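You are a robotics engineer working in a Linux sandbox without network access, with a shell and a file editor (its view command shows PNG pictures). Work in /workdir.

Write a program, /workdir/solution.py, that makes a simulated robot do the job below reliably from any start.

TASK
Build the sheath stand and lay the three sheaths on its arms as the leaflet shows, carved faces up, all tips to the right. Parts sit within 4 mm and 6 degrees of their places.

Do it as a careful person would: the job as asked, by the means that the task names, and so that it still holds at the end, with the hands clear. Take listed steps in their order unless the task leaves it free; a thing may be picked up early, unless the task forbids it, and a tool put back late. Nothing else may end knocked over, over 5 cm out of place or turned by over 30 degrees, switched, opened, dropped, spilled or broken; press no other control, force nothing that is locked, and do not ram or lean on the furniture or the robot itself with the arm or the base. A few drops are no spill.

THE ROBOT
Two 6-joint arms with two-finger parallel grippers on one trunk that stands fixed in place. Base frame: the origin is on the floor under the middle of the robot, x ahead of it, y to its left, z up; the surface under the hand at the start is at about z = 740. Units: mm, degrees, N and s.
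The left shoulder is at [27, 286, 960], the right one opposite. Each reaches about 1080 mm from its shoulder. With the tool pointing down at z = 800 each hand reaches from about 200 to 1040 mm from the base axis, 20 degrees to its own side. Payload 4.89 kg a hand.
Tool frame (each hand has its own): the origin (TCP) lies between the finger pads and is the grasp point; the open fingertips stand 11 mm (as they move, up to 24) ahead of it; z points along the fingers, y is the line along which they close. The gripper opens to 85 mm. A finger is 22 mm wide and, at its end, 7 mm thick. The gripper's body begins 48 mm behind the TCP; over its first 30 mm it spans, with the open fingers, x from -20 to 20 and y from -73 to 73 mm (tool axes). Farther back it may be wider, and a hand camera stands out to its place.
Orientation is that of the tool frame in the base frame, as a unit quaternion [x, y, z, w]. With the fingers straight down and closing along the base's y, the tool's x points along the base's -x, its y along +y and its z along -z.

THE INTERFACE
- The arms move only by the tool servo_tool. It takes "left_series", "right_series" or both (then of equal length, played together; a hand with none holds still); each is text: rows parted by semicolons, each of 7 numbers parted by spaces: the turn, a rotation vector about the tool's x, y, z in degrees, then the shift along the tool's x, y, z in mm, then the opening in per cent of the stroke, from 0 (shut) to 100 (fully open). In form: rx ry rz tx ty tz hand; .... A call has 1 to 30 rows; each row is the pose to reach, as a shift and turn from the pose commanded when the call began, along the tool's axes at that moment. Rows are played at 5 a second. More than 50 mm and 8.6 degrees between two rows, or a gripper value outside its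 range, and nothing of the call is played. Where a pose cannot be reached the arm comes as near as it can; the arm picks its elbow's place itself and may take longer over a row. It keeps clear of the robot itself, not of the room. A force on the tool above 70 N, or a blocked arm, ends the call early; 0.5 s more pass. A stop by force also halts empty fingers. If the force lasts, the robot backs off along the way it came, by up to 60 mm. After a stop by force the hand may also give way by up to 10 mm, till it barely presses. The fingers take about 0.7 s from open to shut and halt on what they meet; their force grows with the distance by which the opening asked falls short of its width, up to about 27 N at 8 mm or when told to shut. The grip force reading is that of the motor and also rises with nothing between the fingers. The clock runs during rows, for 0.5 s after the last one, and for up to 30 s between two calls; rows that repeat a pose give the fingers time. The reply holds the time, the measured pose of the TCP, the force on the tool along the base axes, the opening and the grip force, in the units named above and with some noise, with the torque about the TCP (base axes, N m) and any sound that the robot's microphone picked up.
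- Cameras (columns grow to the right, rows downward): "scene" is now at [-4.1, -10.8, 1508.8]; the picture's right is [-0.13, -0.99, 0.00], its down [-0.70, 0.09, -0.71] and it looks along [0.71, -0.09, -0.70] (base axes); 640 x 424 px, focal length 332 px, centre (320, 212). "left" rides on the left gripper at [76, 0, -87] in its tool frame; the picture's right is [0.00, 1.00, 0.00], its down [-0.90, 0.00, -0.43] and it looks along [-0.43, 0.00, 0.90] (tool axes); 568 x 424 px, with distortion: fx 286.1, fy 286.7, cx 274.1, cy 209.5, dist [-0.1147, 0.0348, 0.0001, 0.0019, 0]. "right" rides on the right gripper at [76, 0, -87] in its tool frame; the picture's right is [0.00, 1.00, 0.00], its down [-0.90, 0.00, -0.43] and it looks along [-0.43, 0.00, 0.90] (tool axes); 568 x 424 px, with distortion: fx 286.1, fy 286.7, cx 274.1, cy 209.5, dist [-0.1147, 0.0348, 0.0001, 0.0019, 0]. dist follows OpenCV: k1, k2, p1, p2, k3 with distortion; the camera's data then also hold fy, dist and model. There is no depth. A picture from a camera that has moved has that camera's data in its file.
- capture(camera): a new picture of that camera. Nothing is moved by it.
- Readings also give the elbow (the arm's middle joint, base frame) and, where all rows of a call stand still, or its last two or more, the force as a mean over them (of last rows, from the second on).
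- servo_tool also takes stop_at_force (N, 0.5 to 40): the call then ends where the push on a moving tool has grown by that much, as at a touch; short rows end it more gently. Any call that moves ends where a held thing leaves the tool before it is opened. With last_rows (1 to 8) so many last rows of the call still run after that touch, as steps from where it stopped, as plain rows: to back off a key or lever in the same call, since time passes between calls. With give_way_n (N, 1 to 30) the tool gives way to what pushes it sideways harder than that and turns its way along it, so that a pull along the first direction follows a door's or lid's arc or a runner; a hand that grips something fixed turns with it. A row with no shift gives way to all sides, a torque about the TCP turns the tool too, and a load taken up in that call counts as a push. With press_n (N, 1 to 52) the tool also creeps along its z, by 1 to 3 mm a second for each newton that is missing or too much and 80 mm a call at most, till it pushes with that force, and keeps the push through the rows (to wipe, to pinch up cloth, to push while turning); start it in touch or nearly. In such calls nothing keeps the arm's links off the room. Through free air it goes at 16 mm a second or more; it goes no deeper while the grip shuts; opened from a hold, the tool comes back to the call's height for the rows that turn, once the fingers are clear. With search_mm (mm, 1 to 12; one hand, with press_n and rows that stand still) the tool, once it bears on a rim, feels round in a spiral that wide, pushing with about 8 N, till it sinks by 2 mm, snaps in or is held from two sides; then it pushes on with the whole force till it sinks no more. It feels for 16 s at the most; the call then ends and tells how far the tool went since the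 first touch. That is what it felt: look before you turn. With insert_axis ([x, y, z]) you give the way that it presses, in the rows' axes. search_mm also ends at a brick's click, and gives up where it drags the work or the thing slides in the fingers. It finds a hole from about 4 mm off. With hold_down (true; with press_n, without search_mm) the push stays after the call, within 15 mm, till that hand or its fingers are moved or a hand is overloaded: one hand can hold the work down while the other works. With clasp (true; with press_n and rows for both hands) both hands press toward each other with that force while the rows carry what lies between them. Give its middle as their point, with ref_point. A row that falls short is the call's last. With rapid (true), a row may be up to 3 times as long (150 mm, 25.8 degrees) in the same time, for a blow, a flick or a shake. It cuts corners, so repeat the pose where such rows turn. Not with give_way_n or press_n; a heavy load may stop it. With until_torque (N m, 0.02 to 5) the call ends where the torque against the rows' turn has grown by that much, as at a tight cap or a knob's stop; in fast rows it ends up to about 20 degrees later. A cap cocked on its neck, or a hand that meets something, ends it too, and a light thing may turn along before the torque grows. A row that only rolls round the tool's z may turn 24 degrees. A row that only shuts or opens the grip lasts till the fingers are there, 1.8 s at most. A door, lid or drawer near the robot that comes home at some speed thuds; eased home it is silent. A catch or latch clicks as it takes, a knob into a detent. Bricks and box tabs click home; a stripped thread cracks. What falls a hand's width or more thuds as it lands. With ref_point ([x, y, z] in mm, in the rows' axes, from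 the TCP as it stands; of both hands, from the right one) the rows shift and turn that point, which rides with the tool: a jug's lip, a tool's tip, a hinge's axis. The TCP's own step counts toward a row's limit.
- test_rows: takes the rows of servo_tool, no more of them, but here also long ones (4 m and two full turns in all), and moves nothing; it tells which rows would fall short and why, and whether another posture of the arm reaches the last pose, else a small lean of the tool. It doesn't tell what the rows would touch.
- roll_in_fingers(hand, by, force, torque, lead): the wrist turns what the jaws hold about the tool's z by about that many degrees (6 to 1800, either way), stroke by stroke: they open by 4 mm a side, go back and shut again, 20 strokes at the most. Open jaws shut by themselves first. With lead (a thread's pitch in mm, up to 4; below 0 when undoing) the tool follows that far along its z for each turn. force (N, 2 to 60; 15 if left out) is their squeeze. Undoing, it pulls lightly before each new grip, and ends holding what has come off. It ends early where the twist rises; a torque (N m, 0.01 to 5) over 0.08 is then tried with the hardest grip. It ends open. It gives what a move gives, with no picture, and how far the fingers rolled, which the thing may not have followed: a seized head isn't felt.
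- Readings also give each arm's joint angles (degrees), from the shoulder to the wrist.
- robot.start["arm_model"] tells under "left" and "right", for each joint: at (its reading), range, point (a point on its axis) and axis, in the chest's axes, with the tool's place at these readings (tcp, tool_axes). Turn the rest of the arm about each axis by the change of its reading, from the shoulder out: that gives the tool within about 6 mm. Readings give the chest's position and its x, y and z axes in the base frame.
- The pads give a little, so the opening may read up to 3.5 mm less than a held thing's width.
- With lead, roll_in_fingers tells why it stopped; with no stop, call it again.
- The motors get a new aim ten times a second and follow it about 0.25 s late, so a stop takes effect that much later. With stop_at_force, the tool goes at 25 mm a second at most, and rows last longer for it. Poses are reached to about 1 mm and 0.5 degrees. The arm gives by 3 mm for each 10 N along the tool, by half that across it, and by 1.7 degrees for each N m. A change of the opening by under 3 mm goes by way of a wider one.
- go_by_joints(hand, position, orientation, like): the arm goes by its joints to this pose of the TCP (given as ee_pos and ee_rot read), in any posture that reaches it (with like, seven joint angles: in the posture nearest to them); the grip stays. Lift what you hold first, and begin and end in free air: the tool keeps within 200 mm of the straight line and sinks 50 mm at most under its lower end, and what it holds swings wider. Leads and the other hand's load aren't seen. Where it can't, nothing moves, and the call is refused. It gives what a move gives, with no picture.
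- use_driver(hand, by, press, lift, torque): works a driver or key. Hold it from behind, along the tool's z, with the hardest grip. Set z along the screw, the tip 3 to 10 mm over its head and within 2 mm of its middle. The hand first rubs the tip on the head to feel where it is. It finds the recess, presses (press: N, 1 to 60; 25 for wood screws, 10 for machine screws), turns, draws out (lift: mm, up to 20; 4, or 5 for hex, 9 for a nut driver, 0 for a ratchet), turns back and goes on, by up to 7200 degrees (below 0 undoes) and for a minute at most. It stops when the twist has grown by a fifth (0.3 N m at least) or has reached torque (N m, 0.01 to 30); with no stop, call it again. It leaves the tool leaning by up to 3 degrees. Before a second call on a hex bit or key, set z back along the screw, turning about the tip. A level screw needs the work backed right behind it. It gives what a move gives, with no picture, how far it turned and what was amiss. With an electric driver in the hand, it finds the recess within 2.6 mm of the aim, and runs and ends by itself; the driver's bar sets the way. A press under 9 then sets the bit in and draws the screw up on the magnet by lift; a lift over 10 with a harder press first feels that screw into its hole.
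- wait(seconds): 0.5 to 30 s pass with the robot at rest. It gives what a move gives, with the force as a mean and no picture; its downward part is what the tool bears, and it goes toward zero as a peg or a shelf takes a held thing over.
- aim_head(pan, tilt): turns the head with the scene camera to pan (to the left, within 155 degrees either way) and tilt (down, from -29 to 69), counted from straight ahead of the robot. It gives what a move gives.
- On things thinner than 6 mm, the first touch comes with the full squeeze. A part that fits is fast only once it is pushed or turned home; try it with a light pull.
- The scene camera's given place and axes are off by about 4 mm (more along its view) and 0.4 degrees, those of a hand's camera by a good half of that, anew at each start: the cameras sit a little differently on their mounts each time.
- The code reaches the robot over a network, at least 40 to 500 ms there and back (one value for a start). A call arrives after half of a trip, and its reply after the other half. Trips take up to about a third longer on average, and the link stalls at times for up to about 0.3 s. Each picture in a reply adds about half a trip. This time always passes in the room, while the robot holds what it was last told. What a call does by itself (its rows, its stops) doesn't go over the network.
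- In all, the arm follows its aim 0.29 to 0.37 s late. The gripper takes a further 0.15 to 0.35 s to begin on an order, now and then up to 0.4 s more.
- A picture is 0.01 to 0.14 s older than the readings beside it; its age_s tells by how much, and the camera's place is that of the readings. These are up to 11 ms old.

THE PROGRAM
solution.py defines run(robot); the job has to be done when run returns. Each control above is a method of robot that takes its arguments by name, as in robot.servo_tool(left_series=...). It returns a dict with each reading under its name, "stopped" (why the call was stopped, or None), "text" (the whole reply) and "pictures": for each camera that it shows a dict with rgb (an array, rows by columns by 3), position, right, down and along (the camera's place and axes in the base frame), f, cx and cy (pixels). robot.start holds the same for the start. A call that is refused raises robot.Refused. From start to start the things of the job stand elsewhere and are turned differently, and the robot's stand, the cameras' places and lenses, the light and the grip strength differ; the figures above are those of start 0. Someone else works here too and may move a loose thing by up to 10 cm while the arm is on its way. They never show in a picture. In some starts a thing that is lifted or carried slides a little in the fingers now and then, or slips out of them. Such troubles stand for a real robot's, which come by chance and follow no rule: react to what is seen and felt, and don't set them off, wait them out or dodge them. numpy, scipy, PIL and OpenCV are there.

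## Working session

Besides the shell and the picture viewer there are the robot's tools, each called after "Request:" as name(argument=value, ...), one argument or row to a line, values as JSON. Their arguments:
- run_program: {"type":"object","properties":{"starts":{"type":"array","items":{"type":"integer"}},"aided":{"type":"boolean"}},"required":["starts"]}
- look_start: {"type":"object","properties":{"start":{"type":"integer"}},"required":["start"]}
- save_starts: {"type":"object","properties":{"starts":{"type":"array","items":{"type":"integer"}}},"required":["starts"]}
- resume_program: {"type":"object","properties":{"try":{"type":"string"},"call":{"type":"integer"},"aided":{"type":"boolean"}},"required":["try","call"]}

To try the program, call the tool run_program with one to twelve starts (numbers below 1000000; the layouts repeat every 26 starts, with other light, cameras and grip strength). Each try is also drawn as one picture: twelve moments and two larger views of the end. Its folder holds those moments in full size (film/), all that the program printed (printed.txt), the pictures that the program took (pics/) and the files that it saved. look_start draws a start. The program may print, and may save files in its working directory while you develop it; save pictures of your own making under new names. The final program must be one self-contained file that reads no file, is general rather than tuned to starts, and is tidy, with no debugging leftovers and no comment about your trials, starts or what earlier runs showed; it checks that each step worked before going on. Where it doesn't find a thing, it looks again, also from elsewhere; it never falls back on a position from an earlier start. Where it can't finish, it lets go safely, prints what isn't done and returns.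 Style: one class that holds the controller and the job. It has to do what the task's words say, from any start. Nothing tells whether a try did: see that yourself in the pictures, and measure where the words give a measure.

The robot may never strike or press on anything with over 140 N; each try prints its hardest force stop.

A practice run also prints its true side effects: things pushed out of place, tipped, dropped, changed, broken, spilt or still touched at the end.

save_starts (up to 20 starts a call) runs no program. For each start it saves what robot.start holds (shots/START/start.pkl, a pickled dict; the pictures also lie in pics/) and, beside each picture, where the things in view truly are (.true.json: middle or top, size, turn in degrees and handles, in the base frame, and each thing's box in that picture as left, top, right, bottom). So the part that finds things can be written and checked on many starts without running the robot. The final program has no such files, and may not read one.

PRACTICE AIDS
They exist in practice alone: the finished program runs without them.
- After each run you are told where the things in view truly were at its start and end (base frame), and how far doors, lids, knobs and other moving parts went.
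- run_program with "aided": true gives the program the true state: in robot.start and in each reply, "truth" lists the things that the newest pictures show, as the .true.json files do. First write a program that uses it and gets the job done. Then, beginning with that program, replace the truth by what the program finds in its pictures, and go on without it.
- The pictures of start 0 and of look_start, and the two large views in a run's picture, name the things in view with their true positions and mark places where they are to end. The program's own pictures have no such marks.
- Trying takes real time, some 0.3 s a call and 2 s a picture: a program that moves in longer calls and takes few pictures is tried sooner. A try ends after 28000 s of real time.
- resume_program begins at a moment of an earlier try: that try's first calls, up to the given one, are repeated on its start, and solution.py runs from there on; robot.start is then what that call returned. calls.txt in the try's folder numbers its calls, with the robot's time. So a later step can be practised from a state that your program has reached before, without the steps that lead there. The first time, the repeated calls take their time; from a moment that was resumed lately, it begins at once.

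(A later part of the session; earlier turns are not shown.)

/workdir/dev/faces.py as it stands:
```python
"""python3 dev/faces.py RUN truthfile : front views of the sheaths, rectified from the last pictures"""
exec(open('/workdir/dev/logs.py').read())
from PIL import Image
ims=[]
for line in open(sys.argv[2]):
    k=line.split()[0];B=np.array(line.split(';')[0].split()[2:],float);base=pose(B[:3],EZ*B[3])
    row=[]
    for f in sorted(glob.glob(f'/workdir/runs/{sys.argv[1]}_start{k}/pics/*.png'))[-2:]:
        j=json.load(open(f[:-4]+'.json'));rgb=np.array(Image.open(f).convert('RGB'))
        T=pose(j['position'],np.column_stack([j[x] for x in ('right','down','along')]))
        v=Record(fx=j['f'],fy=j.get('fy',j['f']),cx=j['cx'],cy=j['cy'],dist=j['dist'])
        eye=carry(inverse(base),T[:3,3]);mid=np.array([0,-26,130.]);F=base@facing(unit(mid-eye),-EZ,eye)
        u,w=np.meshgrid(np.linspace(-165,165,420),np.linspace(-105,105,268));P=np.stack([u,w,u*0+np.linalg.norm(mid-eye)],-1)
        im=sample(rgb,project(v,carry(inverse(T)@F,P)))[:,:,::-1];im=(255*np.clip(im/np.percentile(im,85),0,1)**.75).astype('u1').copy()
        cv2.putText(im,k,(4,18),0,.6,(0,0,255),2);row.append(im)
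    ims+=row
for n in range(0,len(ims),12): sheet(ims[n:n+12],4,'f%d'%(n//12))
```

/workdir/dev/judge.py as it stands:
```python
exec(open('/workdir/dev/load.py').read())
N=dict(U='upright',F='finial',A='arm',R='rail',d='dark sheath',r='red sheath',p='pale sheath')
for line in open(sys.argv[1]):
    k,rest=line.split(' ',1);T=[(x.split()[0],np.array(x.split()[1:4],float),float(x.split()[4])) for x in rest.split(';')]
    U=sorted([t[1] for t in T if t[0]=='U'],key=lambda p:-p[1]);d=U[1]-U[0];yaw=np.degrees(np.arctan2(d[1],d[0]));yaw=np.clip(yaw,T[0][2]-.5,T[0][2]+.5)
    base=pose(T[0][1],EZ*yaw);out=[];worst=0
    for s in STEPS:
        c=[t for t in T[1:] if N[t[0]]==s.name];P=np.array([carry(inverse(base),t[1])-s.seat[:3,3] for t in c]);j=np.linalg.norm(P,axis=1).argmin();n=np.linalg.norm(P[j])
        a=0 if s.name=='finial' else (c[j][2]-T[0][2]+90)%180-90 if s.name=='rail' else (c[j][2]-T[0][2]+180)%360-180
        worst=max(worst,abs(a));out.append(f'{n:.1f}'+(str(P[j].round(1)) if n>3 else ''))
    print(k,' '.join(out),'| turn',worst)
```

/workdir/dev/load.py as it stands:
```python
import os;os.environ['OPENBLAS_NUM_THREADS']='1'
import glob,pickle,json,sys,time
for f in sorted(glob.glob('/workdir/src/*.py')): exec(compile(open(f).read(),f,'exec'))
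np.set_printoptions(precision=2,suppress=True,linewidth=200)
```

```bash
cd /workdir && export OPENBLAS_NUM_THREADS=1 && cat > dev/truth/034.txt <<'EOF'
230 B 890 -19 754 -91;U 919 55 861 -90;F 905 -95 978 0;A 870 56 818 -90;A 869 -94 818 -91;A 869 -94 873 -91;U 917 -95 861 -90;F 907 55 978 0;A 870 56 928 -91;A 869 -95 928 -90;A 870 55 873 -89;R 932 -20 950 90;d 864 -20 829 -89;r 865 -20 884 -90;p 863 -19 939 -91
232 B 843 79 754 -83;U 861 157 861 -82;F 868 7 978 0;A 813 150 818 -82;A 813 150 928 -82;A 831 2 928 -83;U 880 8 861 -82;F 849 155 978 0;A 832 2 873 -83;A 813 150 873 -82;A 831 2 818 -82;R 884 84 950 -83;d 818 76 829 -83;r 817 75 884 -83;p 817 75 939 -82
233 B 922 80 754 -91;U 951 155 861 -91;F 936 5 978 0;A 902 154 928 -89;A 900 5 873 -91;A 899 6 818 -91;U 948 5 861 -91;F 939 155 978 0;A 903 155 873 -90;A 903 155 818 -90;A 899 6 928 -91;R 964 80 950 -91;d 895 80 829 -91;r 897 81 884 -90;p 895 81 939 -92
236 B 897 -27 754 -93;U 929 46 861 -94;F 908 -102 978 0;A 879 49 818 -93;A 881 50 928 -94;A 872 -100 873 -94;U 920 -103 861 -94;F 918 47 978 0;A 881 49 873 -93;A 870 -100 818 -94;A 870 -99 928 -96;R 939 -29 950 86;d 870 -25 828 -93;r 870 -25 884 -94;p 871 -24 939 -94
241 B 878 60 754 -90;U 906 134 861 -90;F 893 -16 978 0;A 857 -15 928 -90;A 857 -16 873 -89;A 857 134 818 -90;U 906 -16 861 -90;F 894 134 978 0;A 856 -15 818 -91;A 857 135 873 -91;A 858 135 928 -91;R 920 59 950 90;d 852 59 829 -90;r 852 59 884 -90;p 852 59 939 -91
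242 B 860 80 754 -90;U 888 155 861 -90;F 877 5 978 0;A 840 4 873 -90;A 840 154 873 -89;A 840 5 928 -90;U 889 5 861 -90;F 876 154 978 0;A 840 5 818 -90;A 839 154 928 -90;A 840 154 818 -90;R 902 80 950 90;d 834 79 829 -90;r 835 79 884 -90;p 835 79 939 -90
243 B 842 41 754 -90;U 871 115 861 -90;F 859 115 978 0;A 822 115 873 -90;A 822 115 818 -90;A 821 -35 818 -90;U 869 -35 861 -90;F 858 -35 978 0;A 821 -34 873 -90;A 822 115 928 -90;A 821 -35 928 -90;R 884 41 950 89;d 816 41 829 -90;r 816 39 884 -91;p 817 40 939 -90
244 B 875 98 754 -90;U 904 173 861 -90;F 891 173 978 0;A 854 172 818 -89;A 855 173 928 -90;A 854 23 873 -91;U 903 23 861 -90;F 890 23 978 0;A 854 23 928 -90;A 855 172 873 -89;A 854 23 818 -90;R 917 98 950 90;d 849 97 829 -91;r 850 98 884 -90;p 849 98 939 -91
246 B 832 99 754 -89;U 858 175 861 -89;F 846 175 978 0;A 810 174 873 -89;A 810 175 928 -90;A 813 24 928 -89;U 862 25 861 -89;F 850 24 977 0;A 810 174 818 -89;A 812 24 818 -89;A 813 24 873 -89;R 874 100 950 -89;d 806 99 829 -89;r 805 99 884 -89;p 807 99 939 -89
247 B 896 -19 754 -104;U 905 -99 861 -104;F 894 -96 978 0;A 895 58 928 -104;A 895 59 873 -104;A 858 -87 873 -104;U 942 47 861 -104;F 930 49 978 0;A 858 -87 928 -104;A 858 -88 818 -103;A 895 59 818 -104;R 937 -29 950 -104;d 871 -13 829 -104;r 872 -15 884 -103;p 872 -13 939 -104
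249 B 876 -1 754 -91;U 905 74 861 -91;F 893 74 978 0;A 856 74 818 -91;A 857 74 873 -91;A 854 -75 873 -92;U 903 -76 861 -91;F 891 -76 977 0;A 854 -75 928 -91;A 855 74 928 -90;A 853 -75 818 -90;R 918 -1 950 -91;d 851 1 829 -91;r 852 0 884 -90;p 850 0 939 -91
252 B 915 38 754 -84;U 935 116 861 -84;F 939 -35 978 0;A 886 110 873 -83;A 886 111 928 -84;A 903 -38 873 -84;U 951 -33 861 -84;F 922 115 978 0;A 902 -38 818 -84;A 886 110 818 -83;A 903 -39 928 -84;R 957 43 950 -84;d 890 36 829 -84;r 890 36 884 -84;p 890 35 939 -83
EOF
python3 dev/judge.py dev/truth/034.txt; python3 dev/faces.py 034 dev/truth/034.txt; cmp solution.py dev/solution_033.py && echo same
```

```text
230 0.6 0.6 0.5 1.7 2.1 2.1 2.1 1.7 2.4 0.8 0.8 1.6 1.9 1.3 | turn 2.0
232 0.3 0.3 0.9 1.9 1.6 1.9 1.7 1.9 1.6 0.6 0.6 1.2 1.1 1.1 | turn 1.0
233 0.8 0.7 0.9 1.8 1.7 1.8 1.8 2.1 1.7 0.7 0.7 1.4 1.4 1.4 | turn 2.0
236 0.5 0.7 0.6 2.0 2.1 1.8 1.9 2.0 2.6 0.6 1.0 1.2 1.4 1.6 | turn 3.0
241 1.0 1.0 1.0 1.9 1.7 1.6 1.9 2.1 1.6 1.0 1.4 1.3 1.3 1.3 | turn 1.0
242 0.5 0.5 0.4 2.6 1.8 2.6 2.0 2.0 1.8 1.2 0.6 1.2 1.5 1.5 | turn 1.0
243 0.8 0.8 0.5 2.1 2.2 2.1 1.9 2.1 2.2 1.0 1.1 0.8 2.4 1.8 | turn 1.0
244 0.5 0.5 0.4 2.0 1.8 2.1 1.8 1.8 1.8 0.6 0.6 1.4 1.3 0.8 | turn 1.0
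246 0.3 0.2 0.3 2.1 1.8 2.1 1.7 2.6 1.7 0.7 0.8 1.1 1.5 1.4 | turn 1.0
247 0.5 0.5 0.5 2.0 2.5 2.0 2.0 2.2 2.0 0.8 1.0 0.9 2.8 1.5 | turn 1.0
249 0.4 0.4 0.6 1.7 1.9 2.1 1.8 1.8 1.8 0.4 0.7 2.1 2.2 1.0 | turn 1.0
252 0.5 0.6 0.6 1.6 1.8 1.6 2.2 1.8 2.0 1.2 0.3 1.4 1.4 1.2 | turn 1.0
same
```

View /workdir/v/f0.png

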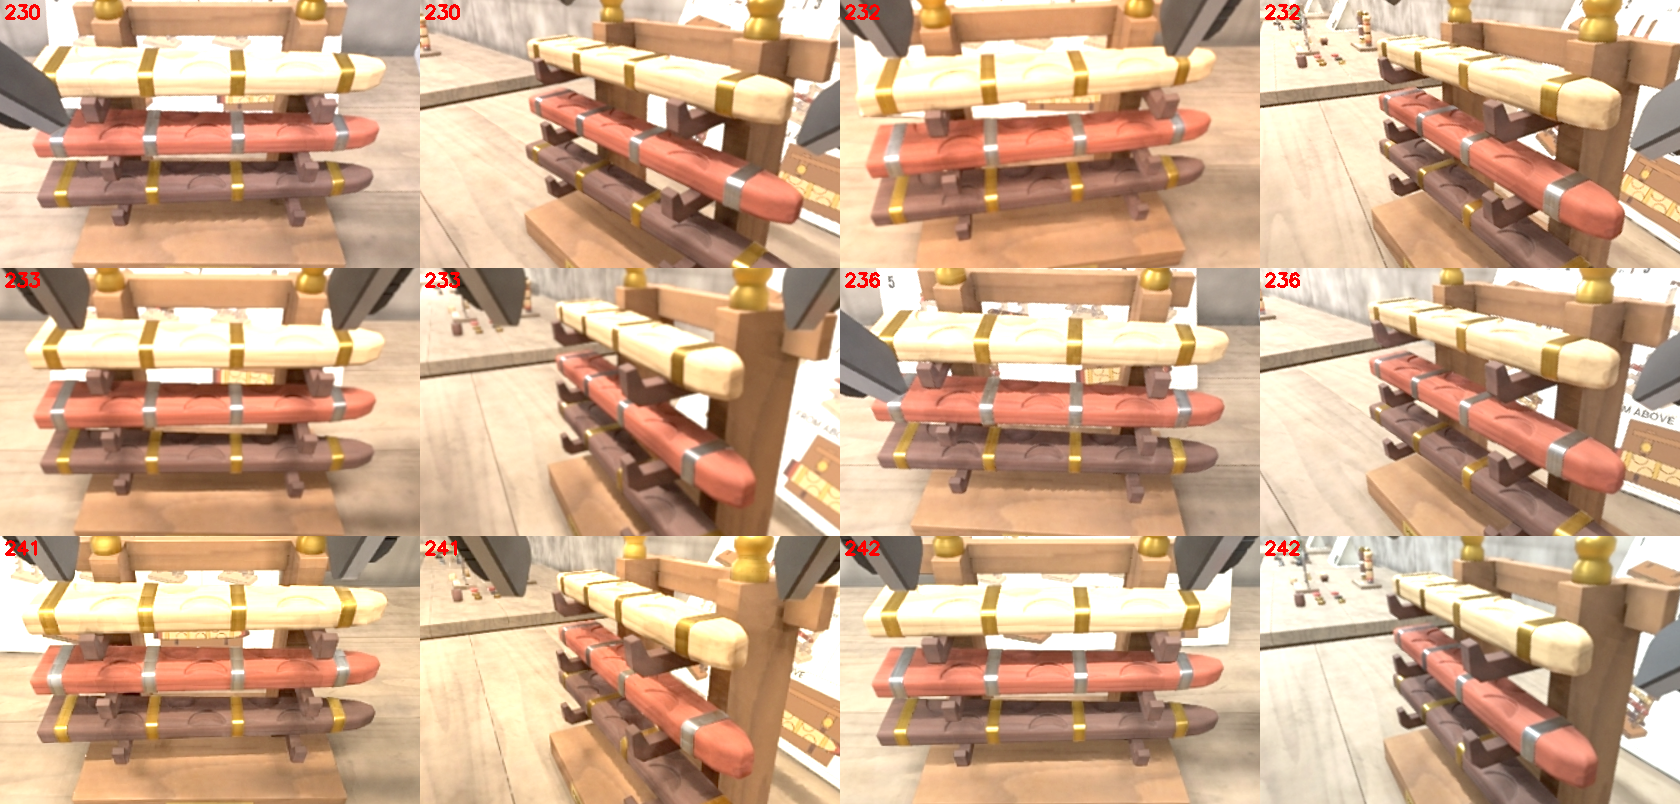

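View /workdir/v/f1.png

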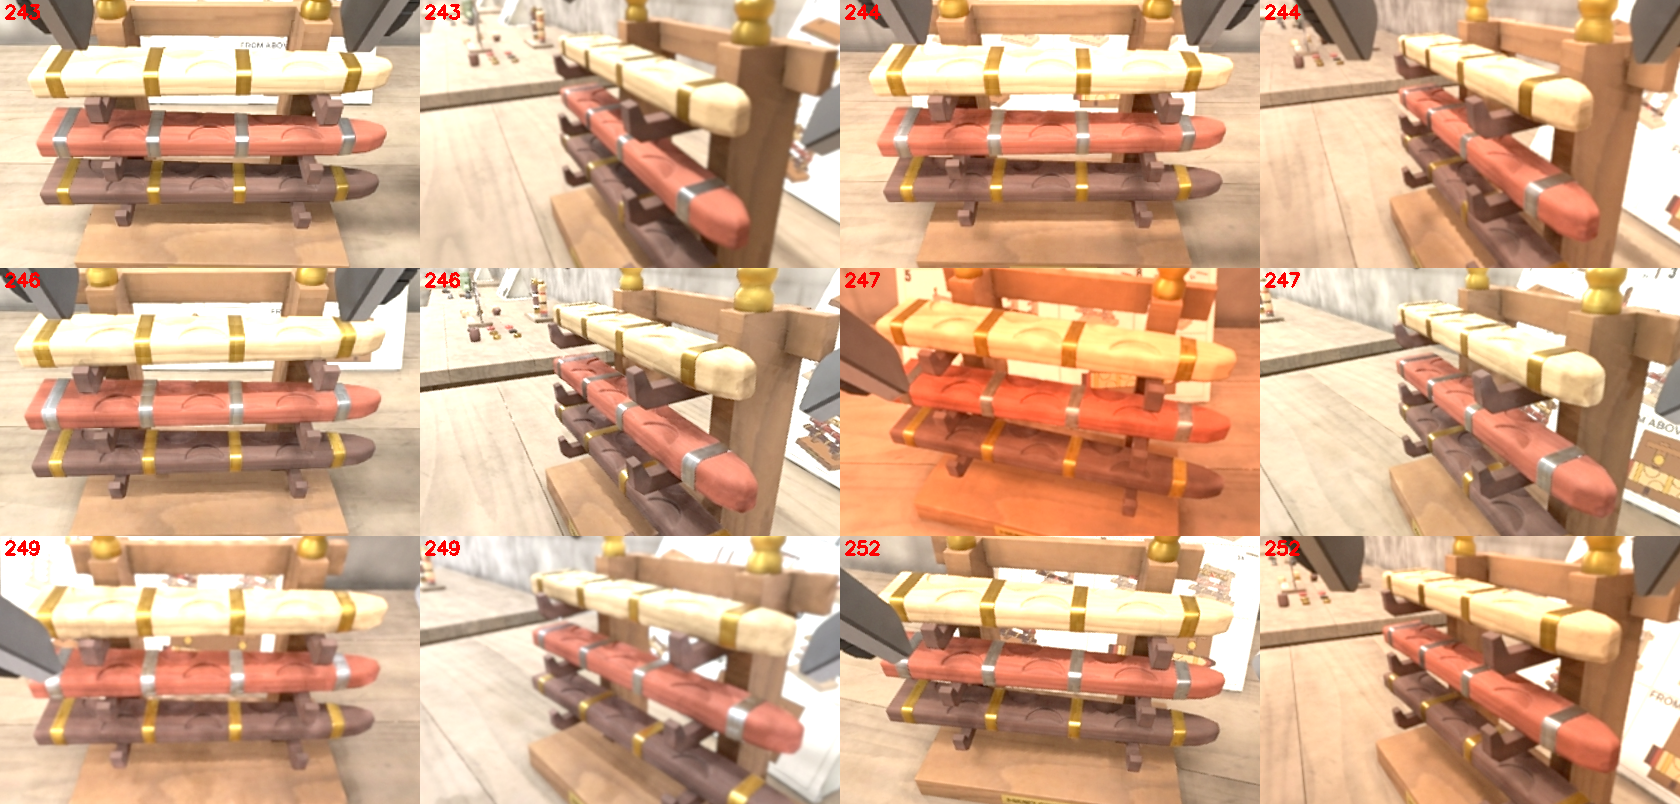

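```bash
cd /workdir && python3 - <<'EOF'
from PIL import Image
import glob
fs=sorted(glob.glob('runs/034_start233/pics/*.png'))[-4:]
W=Image.new('RGB',(852*2,636*2))
for k,f in enumerate(fs): W.paste(Image.open(f).convert('RGB').rotate(180).resize((852,636),Image.LANCZOS),(852*(k%2),636*(k//2)))
W.save('v/a.png')
EOF
grep -n "open(\|pickle\|truth\|imwrite\|imread\|import os\|import json\|print(\|TODO\|dbg\|debug" solution.py; grep -n "^class \|^def run" solution.py; grep -n -i "#.*\(trial\|start [0-9]\|earlier run\)" solution.py; tail -5 solution.py; cmp solution.py runs/034_start252/solution.py && echo "identical to the file that was run"
```

```text
2178:                print("Setback:", trouble)
2189:        print("Not done: " + ", ".join(undone) if undone else "The stand is built and the sheaths lie on it.")
1171:class StandBuilder:
2192:def run(robot):
        print("Not done: " + ", ".join(undone) if undone else "The stand is built and the sheaths lie on it.")


def run(robot):
    StandBuilder(robot).run()
identical to the file that was run
```

View /workdir/v/a.png

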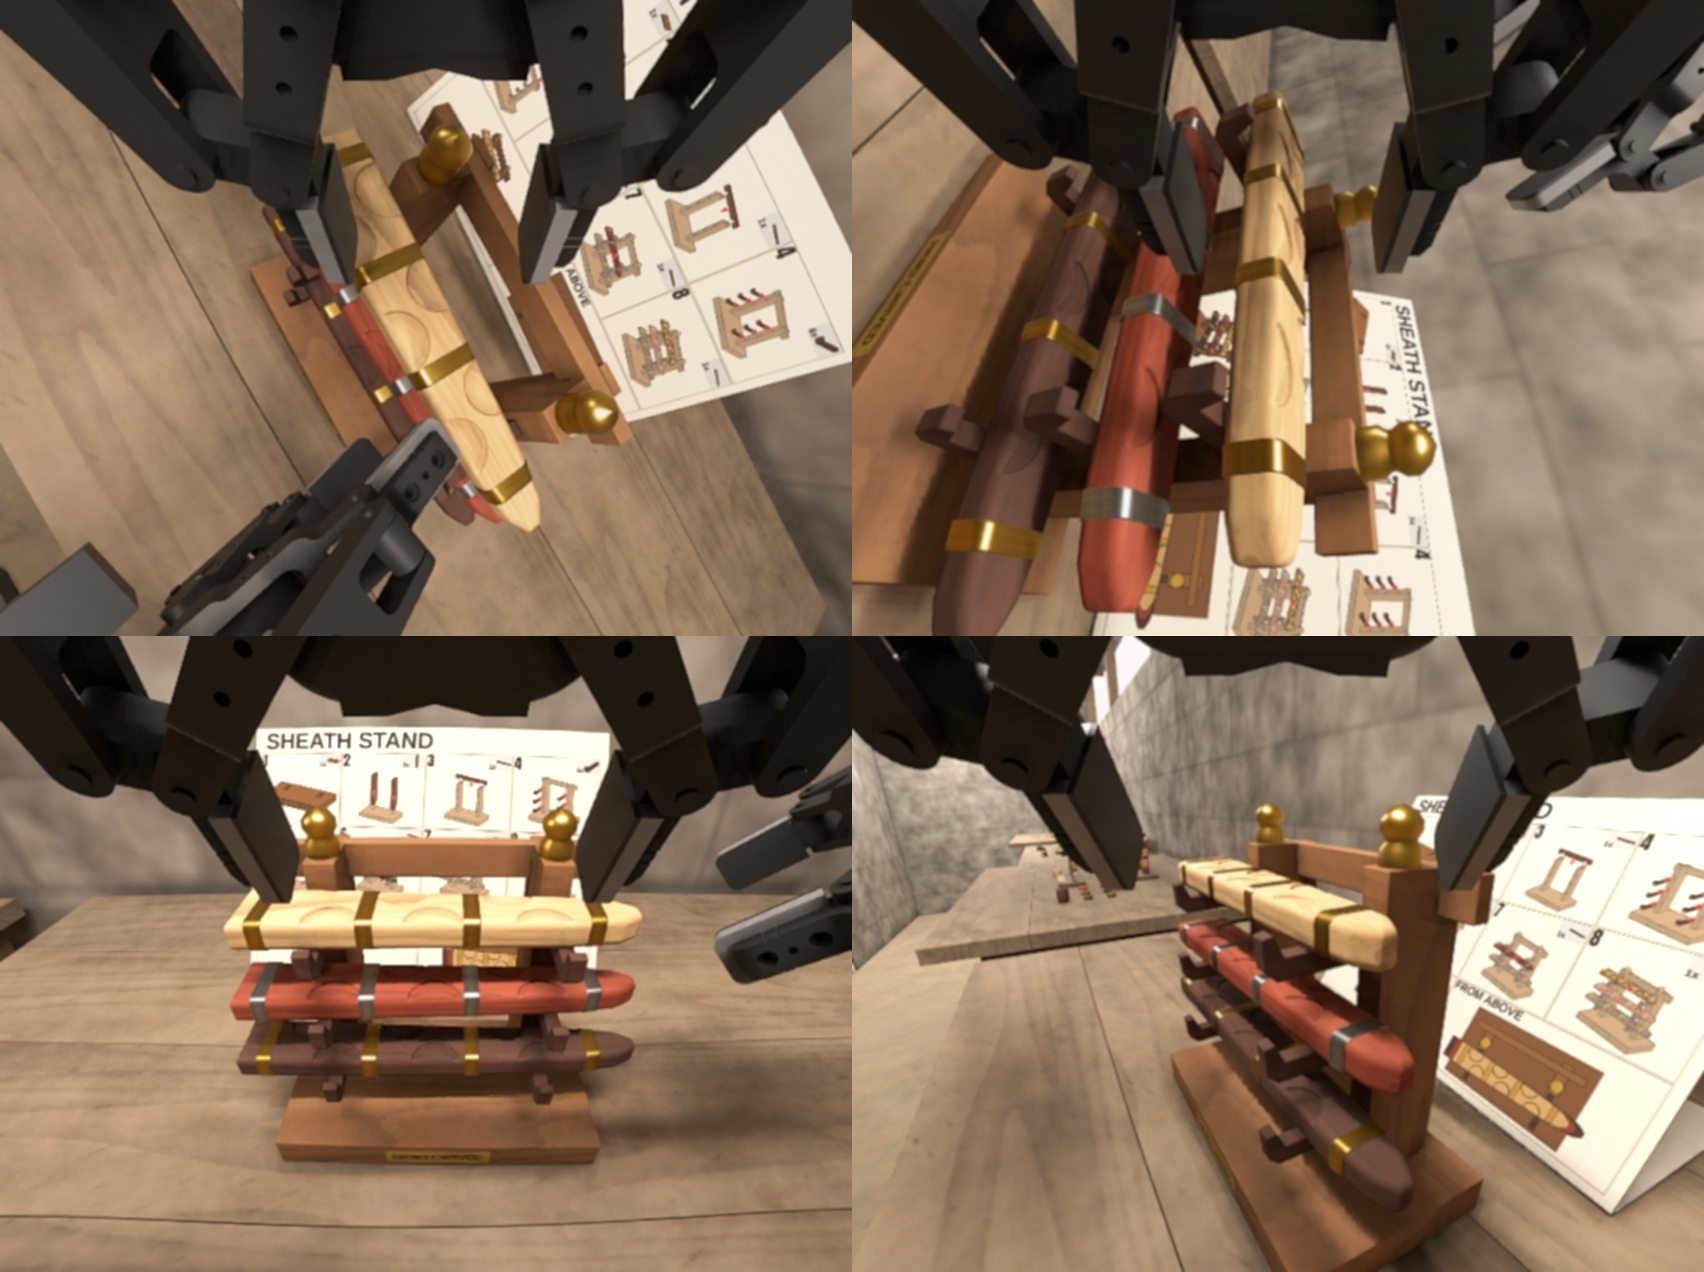

